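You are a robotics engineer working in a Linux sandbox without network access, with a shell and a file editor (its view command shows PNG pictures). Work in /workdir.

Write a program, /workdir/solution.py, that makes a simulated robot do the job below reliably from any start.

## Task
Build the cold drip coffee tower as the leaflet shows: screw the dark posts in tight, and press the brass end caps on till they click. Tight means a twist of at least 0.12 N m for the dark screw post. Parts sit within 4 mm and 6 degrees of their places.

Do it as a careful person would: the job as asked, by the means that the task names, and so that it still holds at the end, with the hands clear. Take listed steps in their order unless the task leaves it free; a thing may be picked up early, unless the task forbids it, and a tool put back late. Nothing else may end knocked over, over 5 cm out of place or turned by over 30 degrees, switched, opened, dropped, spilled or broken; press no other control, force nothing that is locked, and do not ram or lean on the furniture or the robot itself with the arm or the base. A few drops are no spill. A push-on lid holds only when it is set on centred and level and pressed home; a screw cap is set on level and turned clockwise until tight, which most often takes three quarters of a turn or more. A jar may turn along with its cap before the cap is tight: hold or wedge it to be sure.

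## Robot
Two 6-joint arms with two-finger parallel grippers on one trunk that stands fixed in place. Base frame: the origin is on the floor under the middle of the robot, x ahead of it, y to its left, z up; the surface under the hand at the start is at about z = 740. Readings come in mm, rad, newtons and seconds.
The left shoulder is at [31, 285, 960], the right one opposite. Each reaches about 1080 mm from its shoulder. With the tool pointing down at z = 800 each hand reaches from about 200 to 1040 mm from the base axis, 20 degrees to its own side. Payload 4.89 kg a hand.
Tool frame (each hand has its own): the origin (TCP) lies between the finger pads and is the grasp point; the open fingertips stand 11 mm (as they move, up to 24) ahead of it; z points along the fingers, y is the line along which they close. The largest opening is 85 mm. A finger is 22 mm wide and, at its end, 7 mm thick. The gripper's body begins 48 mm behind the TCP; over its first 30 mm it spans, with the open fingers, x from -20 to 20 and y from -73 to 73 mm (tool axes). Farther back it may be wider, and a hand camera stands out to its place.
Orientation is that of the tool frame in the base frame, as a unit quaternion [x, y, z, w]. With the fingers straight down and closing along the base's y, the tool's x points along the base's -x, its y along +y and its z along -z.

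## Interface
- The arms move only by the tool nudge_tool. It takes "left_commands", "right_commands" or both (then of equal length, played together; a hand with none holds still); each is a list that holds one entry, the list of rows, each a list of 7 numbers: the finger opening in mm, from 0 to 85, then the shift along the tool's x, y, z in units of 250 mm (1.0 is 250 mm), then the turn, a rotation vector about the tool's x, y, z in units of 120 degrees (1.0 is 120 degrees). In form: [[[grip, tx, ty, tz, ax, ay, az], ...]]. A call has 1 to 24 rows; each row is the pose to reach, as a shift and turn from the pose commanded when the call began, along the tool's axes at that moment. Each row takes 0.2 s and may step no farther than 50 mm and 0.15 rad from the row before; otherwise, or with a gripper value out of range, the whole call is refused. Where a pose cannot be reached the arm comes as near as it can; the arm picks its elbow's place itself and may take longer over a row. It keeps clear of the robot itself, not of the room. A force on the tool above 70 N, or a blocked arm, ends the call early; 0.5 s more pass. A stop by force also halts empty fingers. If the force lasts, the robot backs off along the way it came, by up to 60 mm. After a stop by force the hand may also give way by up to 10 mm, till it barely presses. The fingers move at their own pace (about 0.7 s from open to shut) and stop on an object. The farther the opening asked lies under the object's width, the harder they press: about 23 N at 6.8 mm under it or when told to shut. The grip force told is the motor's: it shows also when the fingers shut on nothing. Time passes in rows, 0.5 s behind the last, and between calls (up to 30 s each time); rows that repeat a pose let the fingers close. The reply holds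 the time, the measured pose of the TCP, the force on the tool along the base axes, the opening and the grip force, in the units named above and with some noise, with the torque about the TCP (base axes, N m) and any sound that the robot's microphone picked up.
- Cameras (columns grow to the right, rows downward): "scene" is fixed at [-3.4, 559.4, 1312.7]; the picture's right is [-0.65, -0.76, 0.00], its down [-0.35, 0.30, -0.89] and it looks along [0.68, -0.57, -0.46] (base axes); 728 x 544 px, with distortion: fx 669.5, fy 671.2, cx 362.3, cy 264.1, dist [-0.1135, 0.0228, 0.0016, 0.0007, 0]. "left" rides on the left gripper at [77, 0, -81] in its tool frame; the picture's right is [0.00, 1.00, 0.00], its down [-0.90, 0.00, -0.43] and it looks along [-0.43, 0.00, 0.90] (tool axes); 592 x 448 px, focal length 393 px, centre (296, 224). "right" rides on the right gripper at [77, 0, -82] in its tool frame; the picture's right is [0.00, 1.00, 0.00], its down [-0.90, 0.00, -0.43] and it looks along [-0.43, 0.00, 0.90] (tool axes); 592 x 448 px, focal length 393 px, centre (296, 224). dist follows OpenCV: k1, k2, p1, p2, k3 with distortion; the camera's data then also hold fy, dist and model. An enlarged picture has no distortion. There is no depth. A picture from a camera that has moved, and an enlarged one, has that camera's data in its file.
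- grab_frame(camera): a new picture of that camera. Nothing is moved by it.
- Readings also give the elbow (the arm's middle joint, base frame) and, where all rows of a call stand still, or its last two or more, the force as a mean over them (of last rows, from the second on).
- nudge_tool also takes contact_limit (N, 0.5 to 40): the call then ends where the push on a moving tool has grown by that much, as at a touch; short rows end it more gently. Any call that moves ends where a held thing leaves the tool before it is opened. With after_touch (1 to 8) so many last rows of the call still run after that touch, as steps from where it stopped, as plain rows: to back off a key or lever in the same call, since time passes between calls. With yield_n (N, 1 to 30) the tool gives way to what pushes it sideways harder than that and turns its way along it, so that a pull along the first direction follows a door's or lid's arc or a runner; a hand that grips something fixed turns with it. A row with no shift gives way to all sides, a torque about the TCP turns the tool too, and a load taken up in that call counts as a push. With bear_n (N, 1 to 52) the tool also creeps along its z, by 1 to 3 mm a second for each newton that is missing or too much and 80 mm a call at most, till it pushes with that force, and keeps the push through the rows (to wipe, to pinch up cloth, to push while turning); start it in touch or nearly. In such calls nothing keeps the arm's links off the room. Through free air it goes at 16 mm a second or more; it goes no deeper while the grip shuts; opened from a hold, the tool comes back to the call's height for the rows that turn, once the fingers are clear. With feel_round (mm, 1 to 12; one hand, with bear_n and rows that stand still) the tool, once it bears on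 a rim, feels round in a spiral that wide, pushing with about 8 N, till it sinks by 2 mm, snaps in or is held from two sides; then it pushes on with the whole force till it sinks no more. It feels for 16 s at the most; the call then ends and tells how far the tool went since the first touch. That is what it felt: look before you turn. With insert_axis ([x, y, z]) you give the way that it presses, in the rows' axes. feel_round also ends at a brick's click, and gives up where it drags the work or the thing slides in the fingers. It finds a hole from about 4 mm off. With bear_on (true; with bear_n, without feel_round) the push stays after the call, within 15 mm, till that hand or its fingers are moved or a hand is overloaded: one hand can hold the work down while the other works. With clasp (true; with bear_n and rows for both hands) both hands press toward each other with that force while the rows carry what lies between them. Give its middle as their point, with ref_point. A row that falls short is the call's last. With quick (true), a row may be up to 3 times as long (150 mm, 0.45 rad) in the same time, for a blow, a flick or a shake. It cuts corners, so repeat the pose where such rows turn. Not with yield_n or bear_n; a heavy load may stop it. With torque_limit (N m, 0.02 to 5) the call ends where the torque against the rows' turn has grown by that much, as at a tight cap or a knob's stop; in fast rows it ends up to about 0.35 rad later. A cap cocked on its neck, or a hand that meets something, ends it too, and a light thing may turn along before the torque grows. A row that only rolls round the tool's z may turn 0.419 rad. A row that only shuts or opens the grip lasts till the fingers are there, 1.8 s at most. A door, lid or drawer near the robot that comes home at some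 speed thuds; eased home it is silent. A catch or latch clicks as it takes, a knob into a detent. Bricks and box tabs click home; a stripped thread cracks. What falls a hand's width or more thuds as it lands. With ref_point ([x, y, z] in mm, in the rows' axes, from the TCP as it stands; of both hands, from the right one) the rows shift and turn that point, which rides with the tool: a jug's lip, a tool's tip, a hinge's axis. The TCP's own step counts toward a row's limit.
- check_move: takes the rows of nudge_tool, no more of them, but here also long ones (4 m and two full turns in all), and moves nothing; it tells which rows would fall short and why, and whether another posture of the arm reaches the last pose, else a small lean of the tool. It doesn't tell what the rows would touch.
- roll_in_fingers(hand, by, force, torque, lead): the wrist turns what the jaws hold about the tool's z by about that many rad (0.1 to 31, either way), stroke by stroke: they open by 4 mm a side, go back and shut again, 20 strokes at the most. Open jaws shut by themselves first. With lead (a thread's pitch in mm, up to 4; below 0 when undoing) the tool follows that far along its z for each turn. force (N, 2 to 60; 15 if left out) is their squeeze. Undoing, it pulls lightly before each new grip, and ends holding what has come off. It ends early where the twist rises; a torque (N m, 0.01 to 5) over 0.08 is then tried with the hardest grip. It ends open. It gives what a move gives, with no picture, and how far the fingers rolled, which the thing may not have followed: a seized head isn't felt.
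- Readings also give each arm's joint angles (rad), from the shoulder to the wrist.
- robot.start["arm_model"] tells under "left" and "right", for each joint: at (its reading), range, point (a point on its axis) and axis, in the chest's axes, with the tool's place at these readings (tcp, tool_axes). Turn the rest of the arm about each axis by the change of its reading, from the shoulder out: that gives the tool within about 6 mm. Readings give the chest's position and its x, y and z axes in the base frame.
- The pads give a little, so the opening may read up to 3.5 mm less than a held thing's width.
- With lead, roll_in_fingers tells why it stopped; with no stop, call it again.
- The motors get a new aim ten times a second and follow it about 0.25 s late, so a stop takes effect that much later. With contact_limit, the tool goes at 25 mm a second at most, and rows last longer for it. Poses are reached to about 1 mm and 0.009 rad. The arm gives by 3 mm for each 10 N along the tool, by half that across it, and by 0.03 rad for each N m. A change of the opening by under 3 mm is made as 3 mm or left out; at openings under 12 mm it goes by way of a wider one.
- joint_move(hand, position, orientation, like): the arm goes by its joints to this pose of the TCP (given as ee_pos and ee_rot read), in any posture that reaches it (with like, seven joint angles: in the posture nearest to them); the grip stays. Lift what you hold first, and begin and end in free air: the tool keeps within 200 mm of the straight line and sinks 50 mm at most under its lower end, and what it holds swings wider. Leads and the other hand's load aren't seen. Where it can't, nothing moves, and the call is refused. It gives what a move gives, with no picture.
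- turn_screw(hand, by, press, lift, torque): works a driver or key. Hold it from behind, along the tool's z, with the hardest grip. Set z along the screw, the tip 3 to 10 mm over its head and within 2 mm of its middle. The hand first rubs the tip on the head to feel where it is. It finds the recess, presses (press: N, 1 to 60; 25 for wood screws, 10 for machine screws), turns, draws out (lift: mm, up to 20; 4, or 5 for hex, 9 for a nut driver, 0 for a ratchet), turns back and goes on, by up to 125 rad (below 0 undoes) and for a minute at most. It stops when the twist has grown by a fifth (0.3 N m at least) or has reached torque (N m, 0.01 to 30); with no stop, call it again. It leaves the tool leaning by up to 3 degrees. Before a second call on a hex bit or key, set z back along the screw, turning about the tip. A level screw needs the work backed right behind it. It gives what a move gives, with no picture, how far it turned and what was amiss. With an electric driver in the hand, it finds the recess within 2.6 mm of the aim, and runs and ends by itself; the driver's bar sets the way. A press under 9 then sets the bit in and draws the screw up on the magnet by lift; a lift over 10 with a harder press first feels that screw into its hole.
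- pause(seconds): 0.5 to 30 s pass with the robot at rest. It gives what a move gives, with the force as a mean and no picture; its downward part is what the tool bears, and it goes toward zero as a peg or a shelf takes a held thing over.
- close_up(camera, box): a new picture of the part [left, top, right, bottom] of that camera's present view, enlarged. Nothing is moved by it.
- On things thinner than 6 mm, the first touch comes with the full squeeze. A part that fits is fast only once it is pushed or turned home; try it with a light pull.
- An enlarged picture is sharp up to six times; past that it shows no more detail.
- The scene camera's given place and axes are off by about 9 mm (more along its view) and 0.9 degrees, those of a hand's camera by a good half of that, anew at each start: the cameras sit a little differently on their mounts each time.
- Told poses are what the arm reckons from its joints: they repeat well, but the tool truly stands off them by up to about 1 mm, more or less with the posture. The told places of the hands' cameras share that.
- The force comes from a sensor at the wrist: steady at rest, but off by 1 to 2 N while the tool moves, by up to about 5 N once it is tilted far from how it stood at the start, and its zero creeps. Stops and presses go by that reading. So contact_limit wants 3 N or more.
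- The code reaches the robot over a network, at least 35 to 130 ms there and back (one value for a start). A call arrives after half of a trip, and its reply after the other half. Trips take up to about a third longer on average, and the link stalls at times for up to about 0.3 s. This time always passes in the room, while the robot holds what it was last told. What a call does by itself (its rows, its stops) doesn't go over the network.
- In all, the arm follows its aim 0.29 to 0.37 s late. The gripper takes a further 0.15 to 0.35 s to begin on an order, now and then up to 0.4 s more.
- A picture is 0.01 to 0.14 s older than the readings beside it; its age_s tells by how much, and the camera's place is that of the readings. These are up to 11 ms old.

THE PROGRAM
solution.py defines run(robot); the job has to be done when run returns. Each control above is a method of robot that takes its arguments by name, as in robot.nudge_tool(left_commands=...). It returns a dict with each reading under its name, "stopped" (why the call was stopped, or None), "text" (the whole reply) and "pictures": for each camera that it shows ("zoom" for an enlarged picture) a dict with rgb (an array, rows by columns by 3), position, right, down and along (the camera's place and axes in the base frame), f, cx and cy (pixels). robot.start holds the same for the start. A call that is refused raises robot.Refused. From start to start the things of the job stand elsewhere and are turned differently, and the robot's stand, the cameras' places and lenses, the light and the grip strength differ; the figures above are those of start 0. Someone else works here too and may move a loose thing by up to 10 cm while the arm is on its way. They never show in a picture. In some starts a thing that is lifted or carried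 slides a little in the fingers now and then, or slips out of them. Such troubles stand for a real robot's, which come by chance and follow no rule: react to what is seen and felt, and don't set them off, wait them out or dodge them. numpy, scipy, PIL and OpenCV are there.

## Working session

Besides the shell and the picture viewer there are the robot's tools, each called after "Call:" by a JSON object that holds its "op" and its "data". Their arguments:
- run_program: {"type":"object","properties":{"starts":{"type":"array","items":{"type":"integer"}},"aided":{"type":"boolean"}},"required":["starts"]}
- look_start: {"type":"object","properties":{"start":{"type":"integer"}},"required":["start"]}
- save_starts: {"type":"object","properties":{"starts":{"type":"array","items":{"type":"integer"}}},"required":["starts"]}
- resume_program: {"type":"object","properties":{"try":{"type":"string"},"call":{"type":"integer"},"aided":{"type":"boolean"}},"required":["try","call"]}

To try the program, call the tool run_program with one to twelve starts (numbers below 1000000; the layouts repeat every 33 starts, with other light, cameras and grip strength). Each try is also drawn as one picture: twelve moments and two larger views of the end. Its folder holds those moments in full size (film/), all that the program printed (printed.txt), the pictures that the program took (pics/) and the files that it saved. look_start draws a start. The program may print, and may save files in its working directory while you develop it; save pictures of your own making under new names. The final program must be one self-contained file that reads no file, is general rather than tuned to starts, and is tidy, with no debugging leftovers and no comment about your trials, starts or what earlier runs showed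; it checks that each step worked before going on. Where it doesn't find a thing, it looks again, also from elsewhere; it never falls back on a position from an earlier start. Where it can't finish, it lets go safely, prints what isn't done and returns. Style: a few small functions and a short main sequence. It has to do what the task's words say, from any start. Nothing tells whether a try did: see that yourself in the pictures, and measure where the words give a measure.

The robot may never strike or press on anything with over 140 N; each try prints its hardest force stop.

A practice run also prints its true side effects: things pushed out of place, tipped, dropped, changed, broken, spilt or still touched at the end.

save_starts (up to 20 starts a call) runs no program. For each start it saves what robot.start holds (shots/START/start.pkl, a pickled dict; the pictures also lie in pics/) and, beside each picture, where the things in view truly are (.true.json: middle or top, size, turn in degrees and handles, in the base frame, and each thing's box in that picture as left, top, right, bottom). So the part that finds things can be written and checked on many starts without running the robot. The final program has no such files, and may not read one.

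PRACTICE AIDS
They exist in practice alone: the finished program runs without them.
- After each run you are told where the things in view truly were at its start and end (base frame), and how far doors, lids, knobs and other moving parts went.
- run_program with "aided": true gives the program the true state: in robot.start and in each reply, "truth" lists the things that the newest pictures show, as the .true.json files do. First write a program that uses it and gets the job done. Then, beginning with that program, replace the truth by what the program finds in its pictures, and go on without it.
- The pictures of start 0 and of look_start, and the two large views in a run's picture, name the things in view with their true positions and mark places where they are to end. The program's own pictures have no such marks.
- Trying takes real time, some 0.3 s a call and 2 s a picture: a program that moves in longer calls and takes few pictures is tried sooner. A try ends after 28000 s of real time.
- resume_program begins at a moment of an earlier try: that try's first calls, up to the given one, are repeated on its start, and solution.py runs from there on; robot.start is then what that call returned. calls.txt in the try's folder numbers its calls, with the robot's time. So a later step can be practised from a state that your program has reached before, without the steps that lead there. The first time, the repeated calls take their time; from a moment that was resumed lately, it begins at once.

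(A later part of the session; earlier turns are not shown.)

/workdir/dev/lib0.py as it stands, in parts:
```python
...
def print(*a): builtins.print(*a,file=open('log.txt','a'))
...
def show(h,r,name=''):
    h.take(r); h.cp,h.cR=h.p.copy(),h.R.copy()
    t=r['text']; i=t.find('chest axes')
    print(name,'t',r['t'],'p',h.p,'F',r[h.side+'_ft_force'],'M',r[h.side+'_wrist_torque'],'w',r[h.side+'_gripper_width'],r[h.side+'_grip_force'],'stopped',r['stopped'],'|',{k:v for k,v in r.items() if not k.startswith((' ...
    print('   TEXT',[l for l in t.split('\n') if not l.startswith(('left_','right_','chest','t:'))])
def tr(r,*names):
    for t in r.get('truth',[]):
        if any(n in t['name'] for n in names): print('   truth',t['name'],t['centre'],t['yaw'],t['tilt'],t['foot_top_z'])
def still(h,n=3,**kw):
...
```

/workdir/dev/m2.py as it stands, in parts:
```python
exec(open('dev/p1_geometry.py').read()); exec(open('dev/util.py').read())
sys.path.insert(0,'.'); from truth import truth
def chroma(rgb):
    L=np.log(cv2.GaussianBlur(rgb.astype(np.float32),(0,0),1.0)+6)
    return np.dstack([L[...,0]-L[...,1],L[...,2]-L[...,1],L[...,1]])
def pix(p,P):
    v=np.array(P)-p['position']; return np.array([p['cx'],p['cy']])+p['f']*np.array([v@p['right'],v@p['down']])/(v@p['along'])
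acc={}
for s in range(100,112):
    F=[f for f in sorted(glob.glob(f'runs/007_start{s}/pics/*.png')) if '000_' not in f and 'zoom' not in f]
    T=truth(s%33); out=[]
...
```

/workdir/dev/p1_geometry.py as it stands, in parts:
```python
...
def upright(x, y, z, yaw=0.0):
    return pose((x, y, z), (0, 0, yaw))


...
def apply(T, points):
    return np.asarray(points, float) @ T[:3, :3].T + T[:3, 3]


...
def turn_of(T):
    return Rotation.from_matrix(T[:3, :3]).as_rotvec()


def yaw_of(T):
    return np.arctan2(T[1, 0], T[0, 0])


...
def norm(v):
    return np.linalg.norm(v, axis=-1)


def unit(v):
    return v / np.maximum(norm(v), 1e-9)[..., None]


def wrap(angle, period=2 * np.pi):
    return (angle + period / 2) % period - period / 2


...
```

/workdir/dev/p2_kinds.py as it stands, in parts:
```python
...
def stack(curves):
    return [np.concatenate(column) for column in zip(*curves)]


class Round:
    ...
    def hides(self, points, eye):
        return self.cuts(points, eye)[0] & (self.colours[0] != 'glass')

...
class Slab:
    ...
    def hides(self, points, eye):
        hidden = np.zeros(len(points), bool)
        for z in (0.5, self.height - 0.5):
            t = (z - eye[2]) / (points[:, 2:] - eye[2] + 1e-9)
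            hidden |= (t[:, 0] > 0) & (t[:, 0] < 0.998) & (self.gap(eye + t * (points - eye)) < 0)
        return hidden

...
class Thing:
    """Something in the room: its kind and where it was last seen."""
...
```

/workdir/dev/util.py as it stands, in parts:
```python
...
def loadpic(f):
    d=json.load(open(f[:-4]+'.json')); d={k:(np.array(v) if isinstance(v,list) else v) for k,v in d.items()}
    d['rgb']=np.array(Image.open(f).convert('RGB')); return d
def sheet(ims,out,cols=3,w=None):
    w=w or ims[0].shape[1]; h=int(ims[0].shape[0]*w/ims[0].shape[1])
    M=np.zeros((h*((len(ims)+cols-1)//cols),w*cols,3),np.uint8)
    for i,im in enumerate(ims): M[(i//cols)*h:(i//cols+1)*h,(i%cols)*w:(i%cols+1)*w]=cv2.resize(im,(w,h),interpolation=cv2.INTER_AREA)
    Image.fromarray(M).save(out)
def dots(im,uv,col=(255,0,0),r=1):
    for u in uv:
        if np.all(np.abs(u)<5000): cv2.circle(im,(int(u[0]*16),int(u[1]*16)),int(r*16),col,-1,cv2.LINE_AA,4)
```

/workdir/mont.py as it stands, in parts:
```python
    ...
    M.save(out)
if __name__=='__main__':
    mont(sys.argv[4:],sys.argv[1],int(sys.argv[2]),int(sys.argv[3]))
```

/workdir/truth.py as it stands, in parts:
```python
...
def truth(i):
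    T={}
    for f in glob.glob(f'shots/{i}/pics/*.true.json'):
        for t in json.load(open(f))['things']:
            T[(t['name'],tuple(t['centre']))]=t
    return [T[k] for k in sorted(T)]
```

View /workdir/pics/m.png

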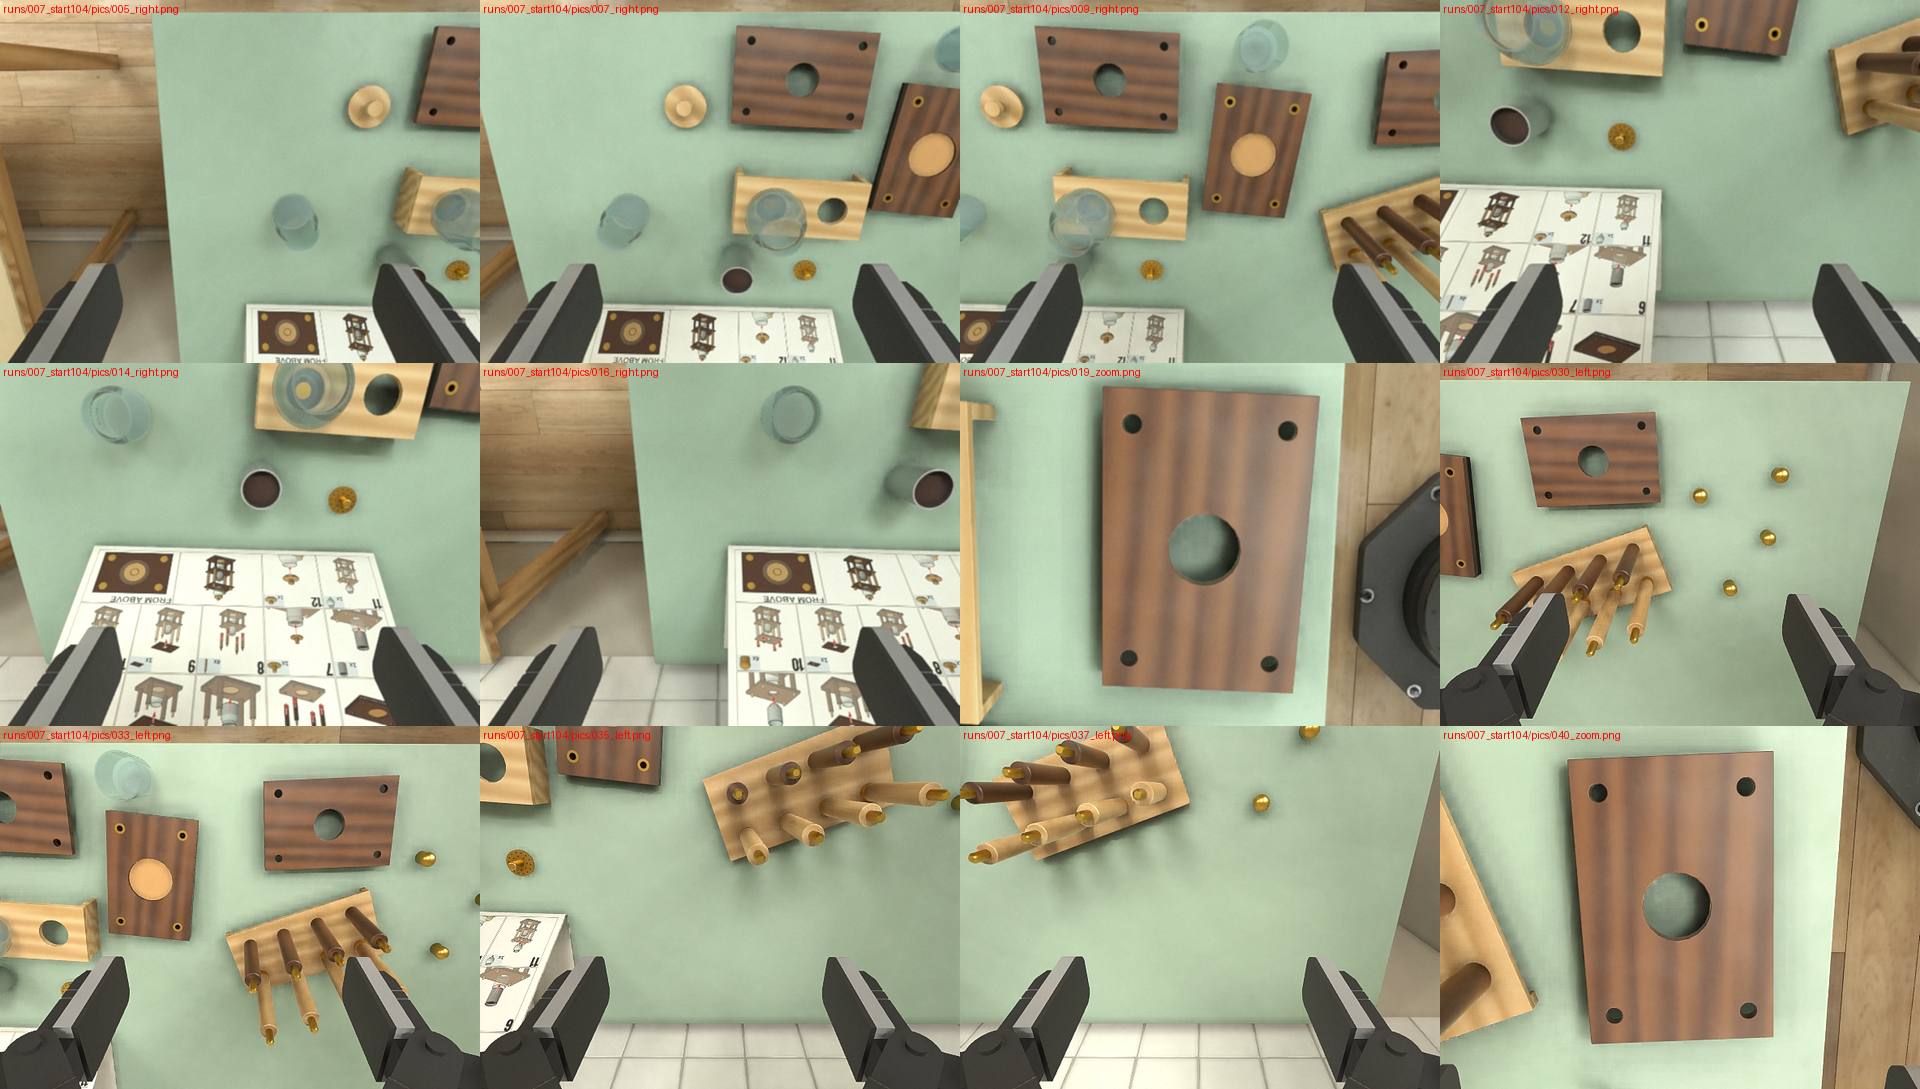

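```bash
cd /workdir; cp dev/p3_vision.py dev/old_p3.py; cat > dev/p3_vision.py <<'EOF'


# ---------------------------------------------------------------- pictures

def ramp(x, low, high):
    return np.clip((x - low) / (high - low), 0, 1)


# How much a pixel looks like each material. u, v and l are the logs of its red over green,
# its blue over green and its brightness, each less that of the table.
COLOURS = {
    'table': lambda u, v, l: ramp(np.hypot(u, v), 0.055, 0.03),
    'glass': lambda u, v, l: ramp(v - u, 0.02, 0.05) * ramp(u, 0.09, 0.05) * ramp(l, -0.9, -0.6),
    'dark': lambda u, v, l: ramp(u, 0.22, 0.32) * ramp(l, -0.3, -0.48) * ramp(v, -0.5, -0.38),
    'pale': lambda u, v, l: ramp(u, 0.17, 0.26) * ramp(l, -0.65, -0.45) * ramp(v, -0.5, -0.38) * ramp(v, -0.1, -0.17),
    'brass': lambda u, v, l: ramp(v, -0.3, -0.45),
    'coffee': lambda u, v, l: ramp(u, 0.18, 0.28) * ramp(v, -0.1, -0.05) * ramp(l, -0.6, -0.8),
    'steel': lambda u, v, l: ramp(u, 0.02, 0.05) * ramp(u, 0.3, 0.22) * ramp(v, 0.0, 0.03),
    'white': lambda u, v, l: ramp(u, 0.06, 0.1) * ramp(u, 0.3, 0.22) * ramp(v, -0.04, 0.0) * ramp(l, -0.4, -0.2),
}


def sample(image, pixels):
    pixels = np.clip(pixels, -9000, 9000).astype(np.float32)
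    return cv2.remap(image, pixels[..., 0], pixels[..., 1], cv2.INTER_LINEAR)


class View:
    """One picture of a hand's camera."""

    def __init__(self, hand, picture):
        self.hand, self.tool, self.width, self.f = hand, hand.pose, hand.width, picture['f']
        self.centre = np.array([picture['cx'], picture['cy']]) - 0.5
        axes = np.c_[picture['right'], picture['down'], picture['along']]
        self.told = pose(picture['position'], Rotation.from_matrix(axes).as_rotvec())
        rgb = cv2.GaussianBlur(picture['rgb'].astype(np.float32), (0, 0), 1.0)
        self.vivid = 2 * rgb - rgb.mean(2, keepdims=True)
        red, green, blue = cv2.split(np.log(rgb + 6))
        self.chroma = np.dstack([cv2.blur(red - green, (3, 3)), cv2.blur(blue - green, (3, 3)), green])
        self.maps = {}

    @property
    def pose(self):
        return self.told @ self.hand.mount_error

    def pixels(self, points):
        points = apply(inv(self.pose), points)
        return self.centre + self.f * points[..., :2] / np.maximum(points[..., 2:], 1.0)

    def cover(self, shapes, margin=1):
        """1 where the picture shows any of these convex shapes, each given by its corners."""
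        mask = np.zeros(self.chroma.shape[:2], np.float32)
        for corners in shapes:
            if apply(inv(self.pose), corners)[:, 2].max() > 1:
                hull = cv2.convexHull(np.clip(self.pixels(corners), -30000, 30000).astype(np.int32))
                cv2.fillConvexPoly(mask, hull, 1)
        return cv2.dilate(mask, np.ones((2 * margin + 1,) * 2))

    def clear(self):
        """1 where the picture is not covered by the hand's own fingers."""
        if 'clear' not in self.maps:
            y, tip = self.width / 2, finger_tip(self.width)
            boxes = (((-12, 12), (y - 1, y + 14), (tip + 1, -40)), ((-19, 19), (y - 2, y + 34), (tip - 34, -60)))
            self.maps['clear'] = 1 - self.cover(apply(self.tool, [(a, side * b, c) for a in xs for b in ys for c in zs])
                                                for xs, ys, zs in boxes for side in (-1, 1))
        return self.maps['clear']

    def colour(self, names):
        """From 0 to 1, how much each pixel looks like one of these materials."""
        if names not in self.maps:
            u, v, l = cv2.split(self.chroma - self.hand.table_tint)
            table = l[np.hypot(u, v) < 0.03]
            l = l - (np.percentile(table, 60) if table.size > 3000 else 0)
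            self.maps[names] = np.max([COLOURS[name](u, v, l) for name in names], 0).astype(np.float32) * self.clear()
        return self.maps[names]


def table_tint(views):
    """The table's colour as one camera sees it: the commonest in the middle of the workplace."""
    middle = [(x, y, TABLE) for x in (560, 1000) for y in (-500, 500)]
    seen = np.vstack([v.chroma[v.cover([middle]) * v.clear() > 0] for v in views])
    count, *bins = np.histogram2d(*seen[:, :2].T, 150, [(-1.5, 1.5)] * 2)
    peak = np.unravel_index(ndimage.gaussian_filter(count, 0.7).argmax(), count.shape)
    tint = np.array([b[i] + 0.01 for b, i in zip(bins, peak)])
    for _ in range(3):
        tint = np.median(seen[norm(seen[:, :2] - tint[:2]) < 0.04], 0)
    return tint


# ---------------------------------------------------------------- fitting edges to pictures

class Edges:
    """A thing's edges in one picture, and what the picture shows across each of them."""

    def __init__(self, thing, view, screens):
        self.view, self.colours, eye = view, thing.kind.colours, view.pose[:3, 3]
        points, tangents, inside, outline = thing.edges(eye)
        at = view.pixels(points)
        seen = (at > 4).all(1) & (at < np.array(view.chroma.shape[1::-1]) - 5).all(1)
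        seen &= sample(view.clear(), at[None])[0] > 0.5
        for screen in screens:
            if screen is not thing and seen.any():
                seen[seen] = ~screen.hides(points[seen], eye)
        self.points, self.at, self.outline = points[seen], at[seen], outline[seen]
        self.along = unit(view.pixels(self.points + 0.1 * tangents[seen]) - self.at)
        self.normal = self.along[:, ::-1] * [1, -1]
        self.normal *= np.where(self.shift(inside[seen]) > 0, -1, 1)[:, None]
        self.gradient = np.stack([10 * self.shift(self.points + step) for step in np.eye(3) / 10], 1)

    def shift(self, points):
        """How far outward the edges would lie, in pixels, if they were at these points."""
        return ((self.view.pixels(points) - self.at) * self.normal).sum(1)

    def slopes(self, pivot):
        """How far they move outward with a shift along each base axis, and a turn about each through the pivot."""
        return np.c_[self.gradient, np.cross(self.points - pivot, self.gradient)]

    def across(self, image, offsets):
        line = self.at[:, None] + offsets[..., None] * self.normal[:, None]
        return sum(sample(image, line + k * self.along[:, None]) for k in (-1.5, 0, 1.5)) / 3

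    def steps(self, offsets):
        """The strength of the picture's edge at each offset."""
        return norm(self.across(self.view.vivid, offsets + 1) - self.across(self.view.vivid, offsets - 1))

    def nearest(self, window):
        """The offset of the best edge within the window, and whether there is one."""
        offsets = np.arange(-window - 1, window + 1.1, 0.5)
        g = self.steps(offsets)
        peaks = (g[:, 1:-1] >= g[:, 2:]) & (g[:, 1:-1] >= g[:, :-2])
        i = 1 + np.argmax(peaks * np.sqrt(g[:, 1:-1]) * np.exp(-(offsets[1:-1] / window) ** 2), 1)
        a, b, c = (g[np.arange(len(i)), i + k] for k in (-1, 0, 1))
        between_samples = np.clip((a - c) / (2 * (a - 2 * b + c) - 1e-6), -0.5, 0.5)
        return offsets[i] + 0.5 * between_samples, (b > 3.5) & (b >= np.maximum(a, c))

    def contrast(self, offsets):
        """How much more of the thing's colour lies inside its outline than outside, were it at each offset."""
        colour, depth = self.view.colour(self.colours), 1 + 1.5 * norm(self.gradient)[:, None]
        return (self.across(colour, offsets - depth) - self.across(colour, offsets + depth)) * self.outline[:, None]

    def evidence(self, offsets):
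        g = self.steps(offsets)
        return g / (g + 12) + 0.7 * self.contrast(offsets)


def edges_in(group, views, screens):
    edges = [Edges(thing, view, screens) for thing in group for view in views]
    return [e for e in edges if len(e.points) > 5]


def displace(group, pivot, motion):
    """Shifts the things and turns them about the pivot, both along the base axes."""
    for thing in group:
        thing.pose = pose(pivot + motion[:3], motion[3:]) @ pose(-pivot) @ thing.pose


def sliding(reach, turn=0.0, rise=0.0):
    """The motions left to a thing that rests on something level."""
    motions = np.diag([reach, reach, rise, 0, 0, turn])
    return motions[norm(motions) > 0]


def scan(group, views, screens, freedom, pivot, count=15):
    """Tries every mix of the motions in freedom and moves the group by the one that agrees best with the pictures."""
    mixes = np.stack(np.meshgrid(*[np.linspace(-1, 1, count)] * len(freedom)), -1).reshape(-1, len(freedom))
    total, points = np.zeros(len(mixes)), 10
    for e in edges_in(group, views, screens):
        slope = e.slopes(pivot) @ freedom.T
        span = int(min(abs(slope).sum(1).max(), 250)) + 2
        evidence = e.evidence(np.arange(-span, span + 1.0))
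        evidence = ndimage.maximum_filter1d(evidence, 1 + 2 * int(np.median(norm(slope)) / count), 1)
        index = np.clip(np.rint(mixes @ slope.T).astype(int) + span, 0, 2 * span)
        total += evidence[np.arange(len(slope)), index].sum(1)
        points += len(slope)
    displace(group, pivot, mixes[np.argmax(total / points - 0.01 * norm(mixes) ** 2)] @ freedom)


def robust_step(slope, miss, so_far, softness):
    """The least-squares step that ignores stray edges and, weakly, keeps each unknown near its first guess."""
    step, trust = np.zeros(slope.shape[1]), 10.0
    for _ in range(6):
        weighted = slope.T / (1 + ((miss - slope @ step) / softness) ** 2)
        step = np.linalg.solve(weighted @ slope + trust * np.eye(len(step)), weighted @ miss - trust * so_far)
    return step


def refine(group, views, screens, freedom, pivot):
    """Moves the group onto the nearest edges; gives the share of its edges that the pictures show."""
    mix, share = np.zeros(len(freedom)), 0.0
    for window in (4, 3, 2):
        edges = edges_in(group, views, screens)
        if not edges:
            break
        miss, found = stack([e.nearest(window) for e in edges])
        slope = np.vstack([e.slopes(pivot) for e in edges]) @ freedom.T
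        step = robust_step(slope[found], miss[found], mix, window / 3)
        mix += step
        displace(group, pivot, step @ freedom)
        share = np.mean(found & (abs(miss - slope @ step) < 1.5))
    return share


def fit(group, views, screens, freedom, pivot=None):
    pivot = group[0].middle if pivot is None else pivot
    scan(group, views, screens, freedom[:3], pivot)
    return refine(group, views, screens, freedom, pivot)


def calibrate(hand, views, boards, screens):
    """Finds how the hand's camera truly sits on its mount, from boards seen in several pictures."""
    sizes, freedom = np.diag([8, 8, 8, DEG, DEG, DEG]), sliding(30, 10 * DEG, 0.5)
    unknowns = np.zeros(6 + 4 * len(boards))
    for window in (0, 0, 6, 4, 3, 2, 2):
        rows, misses = [], []
        for k, board in enumerate(boards):
            for e in edges_in([board], views, screens):
                if window:
                    miss, found = e.nearest(window)
                else:
                    copy = Thing(board.kind, board.pose)
                    scan([copy], [e.view], [], sliding(12, rise=20), copy.middle)
                    miss, found = e.shift(e.points + copy.middle - board.middle), np.full(len(e.at), len(e.at) > 80)
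                row, camera = np.zeros((len(miss), len(unknowns))), e.view.pose
                row[:, :6] = -e.slopes(camera[:3, 3]) @ np.kron(np.eye(2), camera[:3, :3]) @ sizes
                row[:, 6 + 4 * k:10 + 4 * k] = e.slopes(board.middle) @ freedom.T
                rows.append(row[found])
                misses.append(miss[found])
        step = robust_step(np.vstack(rows), np.concatenate(misses), unknowns, (window or 9) / 3)
        unknowns += step
        hand.mount_error = hand.mount_error @ pose(*np.split(sizes @ step[:6], 2))
        for board, mix in zip(boards, step[6:].reshape(-1, 4)):
            displace([board], board.middle, mix @ freedom)
    for view in views:
        view.maps.clear()
EOF
cat > dev/t_cal.py <<'EOF'
for m in ('p1_geometry','p2_kinds','p3_vision','util'): exec(open(f'/workdir/dev/{m}.py').read())
sys.path.insert(0,'.'); from truth import truth
import time
def finger_tip(width): return 11+57.15*(np.sqrt(1-(0.641-(85-width)/114.3)**2)-0.7675)
MOUNT=np.eye(4); MOUNT[:3,:3]=Rotation.from_matrix(np.c_[[0,1,0],[-.9028,0,-.43],[-.43,0,.9028]]).as_matrix(); MOUNT[:3,3]=[77,0,-81]
class H:
    def __init__(s): s.mount_error=np.eye(4); s.width=85; s.pose=None
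def views_of(run):
    F=[f for f in sorted(glob.glob(f'{run}/pics/*.png')) if '000_' not in f]
    out=[]
    for fs in (F[:10],F[10:]):
        h=H(); V=[View(h,loadpic(f)) for f in fs]
        for v,f in zip(V,fs): v.tool=v.told@inv(MOUNT); v.rgb=loadpic(f)['rgb']
        h.table_tint=table_tint(V[:-4]); out.append((h,V))
    return out
def draw(v,things,screens=None,col=(255,0,0),im=None):
    im=v.rgb.copy() if im is None else im
    for e in edges_in(things,[v],things if screens is None else screens): dots(im,e.at,col,0.8)
    return im
if __name__=='__main__':
  for s in range(100,112):
    T=truth(s%33)
    for h,V in views_of(f'runs/007_start{s}'):
        th=[Thing(BASE if 'base' in t['name'] else PLATE,upright(t['centre'][0]+3,t['centre'][1]-2,t['foot_top_z'][0],(t['yaw']+1)*DEG)) for t in T if 'base' in t['name'] or 'plate' in t['name']]
        P0=[t.pose for t in th]
        t0=time.time(); calibrate(h,V,th,th)
        print(s,h.table_tint.round(2),h.mount_error[:3,3].round(1),(turn_of(h.mount_error)/DEG).round(2),*[np.r_[t.pose[:3,3]-p[:3,3]+[3,-2,0],wrap(yaw_of(t.pose)-yaw_of(p))/DEG+1].round(1) for p,t in zip(P0,th)],'%.1fs'%(time.time()-t0))
EOF
python dev/t_cal.py
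```

```text
100 [-0.1  -0.14  5.16] [-3.2  1.  -0.2] [-0.12 -0.15  0.44] [-0.7 -2.   0.   0.1] [-1.5 -1.5 -0.1  0.2] [-1.3 -2.2 -0.   0.1] 0.6s
100 [-0.07 -0.14  5.2 ] [-3.9  0.6 -0.4] [-0.23 -0.2   0.  ] [ 0.8 -1.   0.1  0.1] [ 3. -2.  0.  1.] [ 0.6 -1.2 -0.5 -0.1] 0.4s
101 [-0.08 -0.15  5.12] [ 7.9 -3.2  5.8] [-0.11 -0.13  0.09] [-0.  -0.2 -0.  -0.4] [ 0.  -0.3  0.2  0.2] [-0.2 -0.9 -0.   0.3] 0.5s
101 [-0.09 -0.16  5.04] [ 6.5  0.4 -5.8] [-0.15 -0.12  0.56] [ 2.2  0.7  0.1 -0.4] [ 2.1  0.8 -0.   0.1] [ 2.1  0.3 -0.3  0.3] 0.4s
102 [-0.54  0.08  5.29] [ 0.9 -2.6  6. ] [ 0.48  0.22 -0.57] [-0.6  0.2  0.   0. ] [-1.6  0.3  0.  -0. ] [-1.2  0.1  0.  -0. ] 0.5s
102 [-0.09 -0.17  5.2 ] [-0.8 -0.9  7. ] [-0.28  0.31 -0.24] [-0.4 -1.   0.1  0. ] [-1.4 -0.7 -0.  -0. ] [ 3. -2.  0.  1.] 0.4s
103 [-0.11 -0.16  5.13] [ 0.6 -1.1 -3.5] [0.34 0.55 0.3 ] [-1.1 -0.7  0.1 -0. ] [-0.5 -0.2 -0.  -0. ] [-1.  -0.7  0.  -0. ] 0.5s
103 [-0.09 -0.15  5.14] [ 2.8 -0.4  7. ] [-0.08  0.07  0.01] [-0.6 -1.6 -0.  -0.2] [ 0.1 -1.  -0.3  0. ] [-0.5 -1.5  0.   0.2] 0.4s
104 [-0.13 -0.15  5.23] [-2.7 -4.7 11.1] [-0.15  0.05 -0.04] [-1.1 -0.8  0.2 -0.3] [-0.7 -0.2  0.1  0.3] [-1.4 -0.4 -0.  -0.5] 0.4s
104 [-0.1  -0.17  5.3 ] [ 2.4  2.7 -7.8] [ 0.1  -0.1  -0.08] [ 1.  -1.4  0.1 -0.3] [ 0.7 -1.2  0.   0.1] [ 1.  -0.8 -0.2 -0.5] 0.3s
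105 [-0.09 -0.15  5.24] [ 5.3  3.4 -1.4] [0.4  0.03 0.4 ] [-0.3  0.3  0.1  0.3] [-0.2  1.   0.  -0.5] [ 0.1  0.7 -0.1  0.5] 0.4s
105 [-0.09 -0.15  5.17] [-0.5  1.3 -0.1] [ 0.27 -0.32  0.04] [-0.3  1.6 -0.   0.2] [-0.   2.2 -0.1 -0.5] [ 0.2  1.7 -0.   0.4] 0.4s
106 [-0.08 -0.13  5.18] [-0.3  0.1 -6.1] [0.41 0.09 0.19] [ 0.4  0.5  0.3 -0.2] [-0.5  0.6 -0.  -0.1] [ 0.3 -0.4  0.3  0.6] 0.5s
106 [-0.1  -0.14  5.12] [ 6.4 -3.7  3.4] [-0.18 -0.12 -0.13] [ 1.7  0.1  0.1 -0.4] [ 1.1  0.3 -0.  -0.1] [ 0.8 -1.3  0.   0.1] 0.3s
107 [-0.1  -0.15  5.15] [-3.6 -1.1 -1.1] [ 0.01 -0.2  -0.1 ] [-0.2  0.5  0.   0.3] [ 0.1 -0.1  0.1  0.4] [0.1 0.8 0.  0.1] 0.5s
107 [-0.11 -0.14  5.23] [ 0.3  1.6 11.2] [ 0.22  0.31 -0.21] [-0.7  2.   0.1  0.4] [-0.   1.2  0.   0.5] [-0.1  2.  -0.2  0.2] 0.4s
108 [-0.12 -0.13  5.09] [ 1.7 -0.5 -4.1] [-0.06  0.04 -0.4 ] [ 0.1 -0.9 -0.   0.1] [-0.3 -0.5 -0.   0.1] [-0.5 -0.7 -0.2  0.5] 0.4s
108 [-0.09 -0.14  4.99] [ 3.4 -3.6 -0.6] [-0.09  0.06 -0.15] [1.5 1.6 0.1 0.2] [ 0.6  0.9 -0.7  0.2] [1.2 1.2 0.  0.4] 0.4s
109 [-0.08 -0.16  5.14] [ 5.2  2.1 -0.6] [0.06 0.01 0.04] [-1.5  1.   0.   0. ] [-1.2  1.1  0.  -0.4] [-1.6  1.8 -0.   0.6] 0.6s
109 [-0.12 -0.13  5.23] [1.2 1.  2.7] [ 0.    0.13 -0.31] [-1.5 -1.6  0.1 -0.1] [-1.6 -1.1 -0.  -0.7] [-1.3 -0.4  0.   0.5] 0.4s
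110 [-0.09 -0.16  5.12] [-1.8 -2.4 -5. ] [ 0.25  0.33 -0.47] [ 0.1 -0.7  0.1 -0.1] [-0.5 -0.2  0.1  0.2] [-0.1 -0.3 -0.   0.4] 0.5s
110 [-0.14 -0.12  5.23] [ 0.  -1.2 -5.4] [-0.36 -0.26 -0.17] [-2.4 -0.8  0.1 -0.1] [-3.  -0.  -0.   0.1] [-2.  -0.8 -0.4  0.4] 0.4s
111 [-0.11 -0.14  5.23] [ 1.   0.2 -4.7] [-0.01 -0.51 -0.22] [0.4 0.4 0.2 0.1] [ 0.2  0.1  0.1 -0.2] [-0.3 -0.  -0.  -0.3] 0.5s
111 [-0.08 -0.14  5.25] [ 2.8 -2.   1.1] [ 0.06 -0.18  0.45] [ 2.3 -0.3  0.2  0. ] [ 2.  -0.9  0.  -0.4] [ 2.  -0.7 -0.  -0.3] 0.4s
```

```bash
cd /workdir; cat > dev/t_fing.py <<'EOF'
exec(open('dev/t_cal.py').read().split("if __name__")[0])
ims=[]
for s in (101,104,107,110,111,102):
    T=truth(s%33)
    for h,V in views_of(f'runs/007_start{s}'):
        th=[Thing(BASE if 'base' in t['name'] else PLATE,upright(t['centre'][0],t['centre'][1],t['foot_top_z'][0],(t['yaw'])*DEG)) for t in T if 'base' in t['name'] or 'plate' in t['name']]
        calibrate(h,V,th,th)
        v=V[0]; k=3
        im=cv2.resize(v.rgb,None,fx=k,fy=k,interpolation=cv2.INTER_CUBIC)
        for sd in (-1,1):
            y=sd*42.5
            P=np.array([[11,y,-26],[11,y,11],[-11,y,11],[-11,y,-26]])
            for a,b in zip(P,P[1:]): dots(im,(v.pixels(apply(v.tool,line(a*1.,b*1.,2)[0]))+.5)*k-.5,(255,0,0),1)
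            dots(im,(v.pixels(apply(v.tool,line(np.array([11,y,11.]),np.array([11,y+sd*7,11.]),1)[0]))+.5)*k-.5,(255,0,0),1)
        ims.append(np.hstack([im[300*k:420*k,70*k:170*k],im[300*k:420*k,422*k:522*k]]))
sheet(ims,'pics/m.png',3)
EOF
python dev/t_fing.py; grep -h " go " runs/012_start4/log.txt | head -24 | cut -c1-120
```

```text
left go 2 rows 0.4s t 875.2 err [-0.2 -0.5 -0.2] [0. 0. 0.] F [1.6, 1.0, -1.5] w 85.2 0.1 None
left go 6 rows 0.7s t 877.5 err [-18.    8.5  -1.8] [-0.23 -0.11  0.34] F [0.5, 0.4, -0.1] w 36.0 0.1 None
left go 7 rows 0.7s t 879.8 err [-1.1  1.4  0.1] [-0.    0.11 -0.  ] F [1.0, 0.1, -0.4] w 36.0 0.1 None
left go 2 rows 0.7s t 880.9 err [-0.6  1.2  0.4] [-0.    0.11 -0.  ] F [0.6, 0.7, -0.4] w 36.0 0.0 None
left go 2 rows 0.6s t 882.5 err [-0.5  1.2  0.5] [-0.11  0.11 -0.  ] F [0.7, 0.7, 0.2] w 22.0 33.9 None
left go 3 rows 0.6s t 883.8 err [-0.2 -0.1 -0.4] [ 0.11  0.   -0.  ] F [1.7, 0.3, -1.7] w 22.0 33.8 None
left go 8 rows 1.0s t 886.1 err [ -1.5  -0.6 -26.9] [-0.11 -0.    0.  ] F [1.9, 0.4, -1.7] w 22.0 34.0 None
left go 14 rows 1.5s t 890.7 err [ 0.1  1.1 -0.8] [ 0.08  0.08 -0.16] F [1.3, 0.3, -1.4] w 22.0 34.4 None
right go 14 rows 1.4s t 894.3 err [ 0.   0.2 -0.1] [ 0.04 -0.31  0.19] F [-2.7, -0.6, 0.5] w 85.2 0.2 None
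right go 3 rows 0.5s t 895.6 err [-0.1 -0.1 -0.4] [-0.   -0.27  0.12] F [-2.7, -0.9, 0.2] w 85.2 0.2 None
right go 14 rows 1.5s t 899.5 err [ 0.5 -0.5  0.7] [ 0.   -0.34  0.11] F [-0.1, 0.1, 0.1] w 85.2 0.1 None
left go 12 rows 1.2s t 902.7 err [ 0.1  1.3 -1. ] [-0.   -0.11 -0.34] F [1.3, 1.1, -0.9] w 22.0 33.6 None
left go 6 rows 0.8s t 904.6 err [-0.2  2.6 -0.7] [-0.11 -0.11 -0.34] F [0.9, 0.8, -0.7] w 22.0 34.2 None
left go 1 rows 1.4s t 907.1 err [-0.2  1.7 10.8] [-0.46 -0.11 -0.34] F [1.1, -0.7, 0.1] w 22.0 33.4 stopped in row 1 (le
left go 2 rows 0.9s t 911.4 err [0.  0.1 0.1] [0. 0. 0.] F [1.0, 0.0, -0.6] w 36.4 0.1 None
left go 4 rows 0.4s t 912.9 err [ 0.3 -0.2 -2.7] [0.69 0.23 0.  ] F [1.6, -0.1, -1.1] w 36.4 0.1 None
left go 3 rows 0.4s t 914.4 err [ 0.7 -1.2 -2.9] [0.69 0.23 0.  ] F [1.2, 0.2, -1.1] w 36.4 0.1 None
left go 6 rows 0.5s t 916.4 err [-44.5 -17.   -1.6] [-0.23 -0.46 -0.  ] F [1.1, 0.5, -1.1] w 36.4 0.0 None
left go 8 rows 0.6s t 918.8 err [-0.5  0.   0.2] [0.11 0.11 0.  ] F [0.8, 0.3, -1.6] w 36.4 0.0 None
left go 2 rows 0.3s t 920.0 err [-0.8 -0.2 -0.2] [0.11 0.11 0.  ] F [1.4, -0.3, -0.6] w 36.4 0.1 None
left go 2 rows 0.6s t 921.5 err [-0.7 -0.2 -0.1] [0.11 0.11 0.  ] F [1.4, -0.3, -0.3] w 22.0 33.9 None
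left go 4 rows 0.7s t 923.1 err [-0.4  0.4  0. ] [0. 0. 0.] F [0.7, 0.8, -1.6] w 22.0 33.6 None
left go 8 rows 0.8s t 925.0 err [ -0.2   0.1 -50.7] [-0.11 -0.11 -0.  ] F [1.6, 0.8, -2.0] w 22.0 33.5 None
left go 14 rows 1.8s t 929.7 err [-1.3  0.5  0. ] [ 0.08 -0.08  0.16] F [1.6, 0.3, -2.4] w 22.0 33.9 None
```

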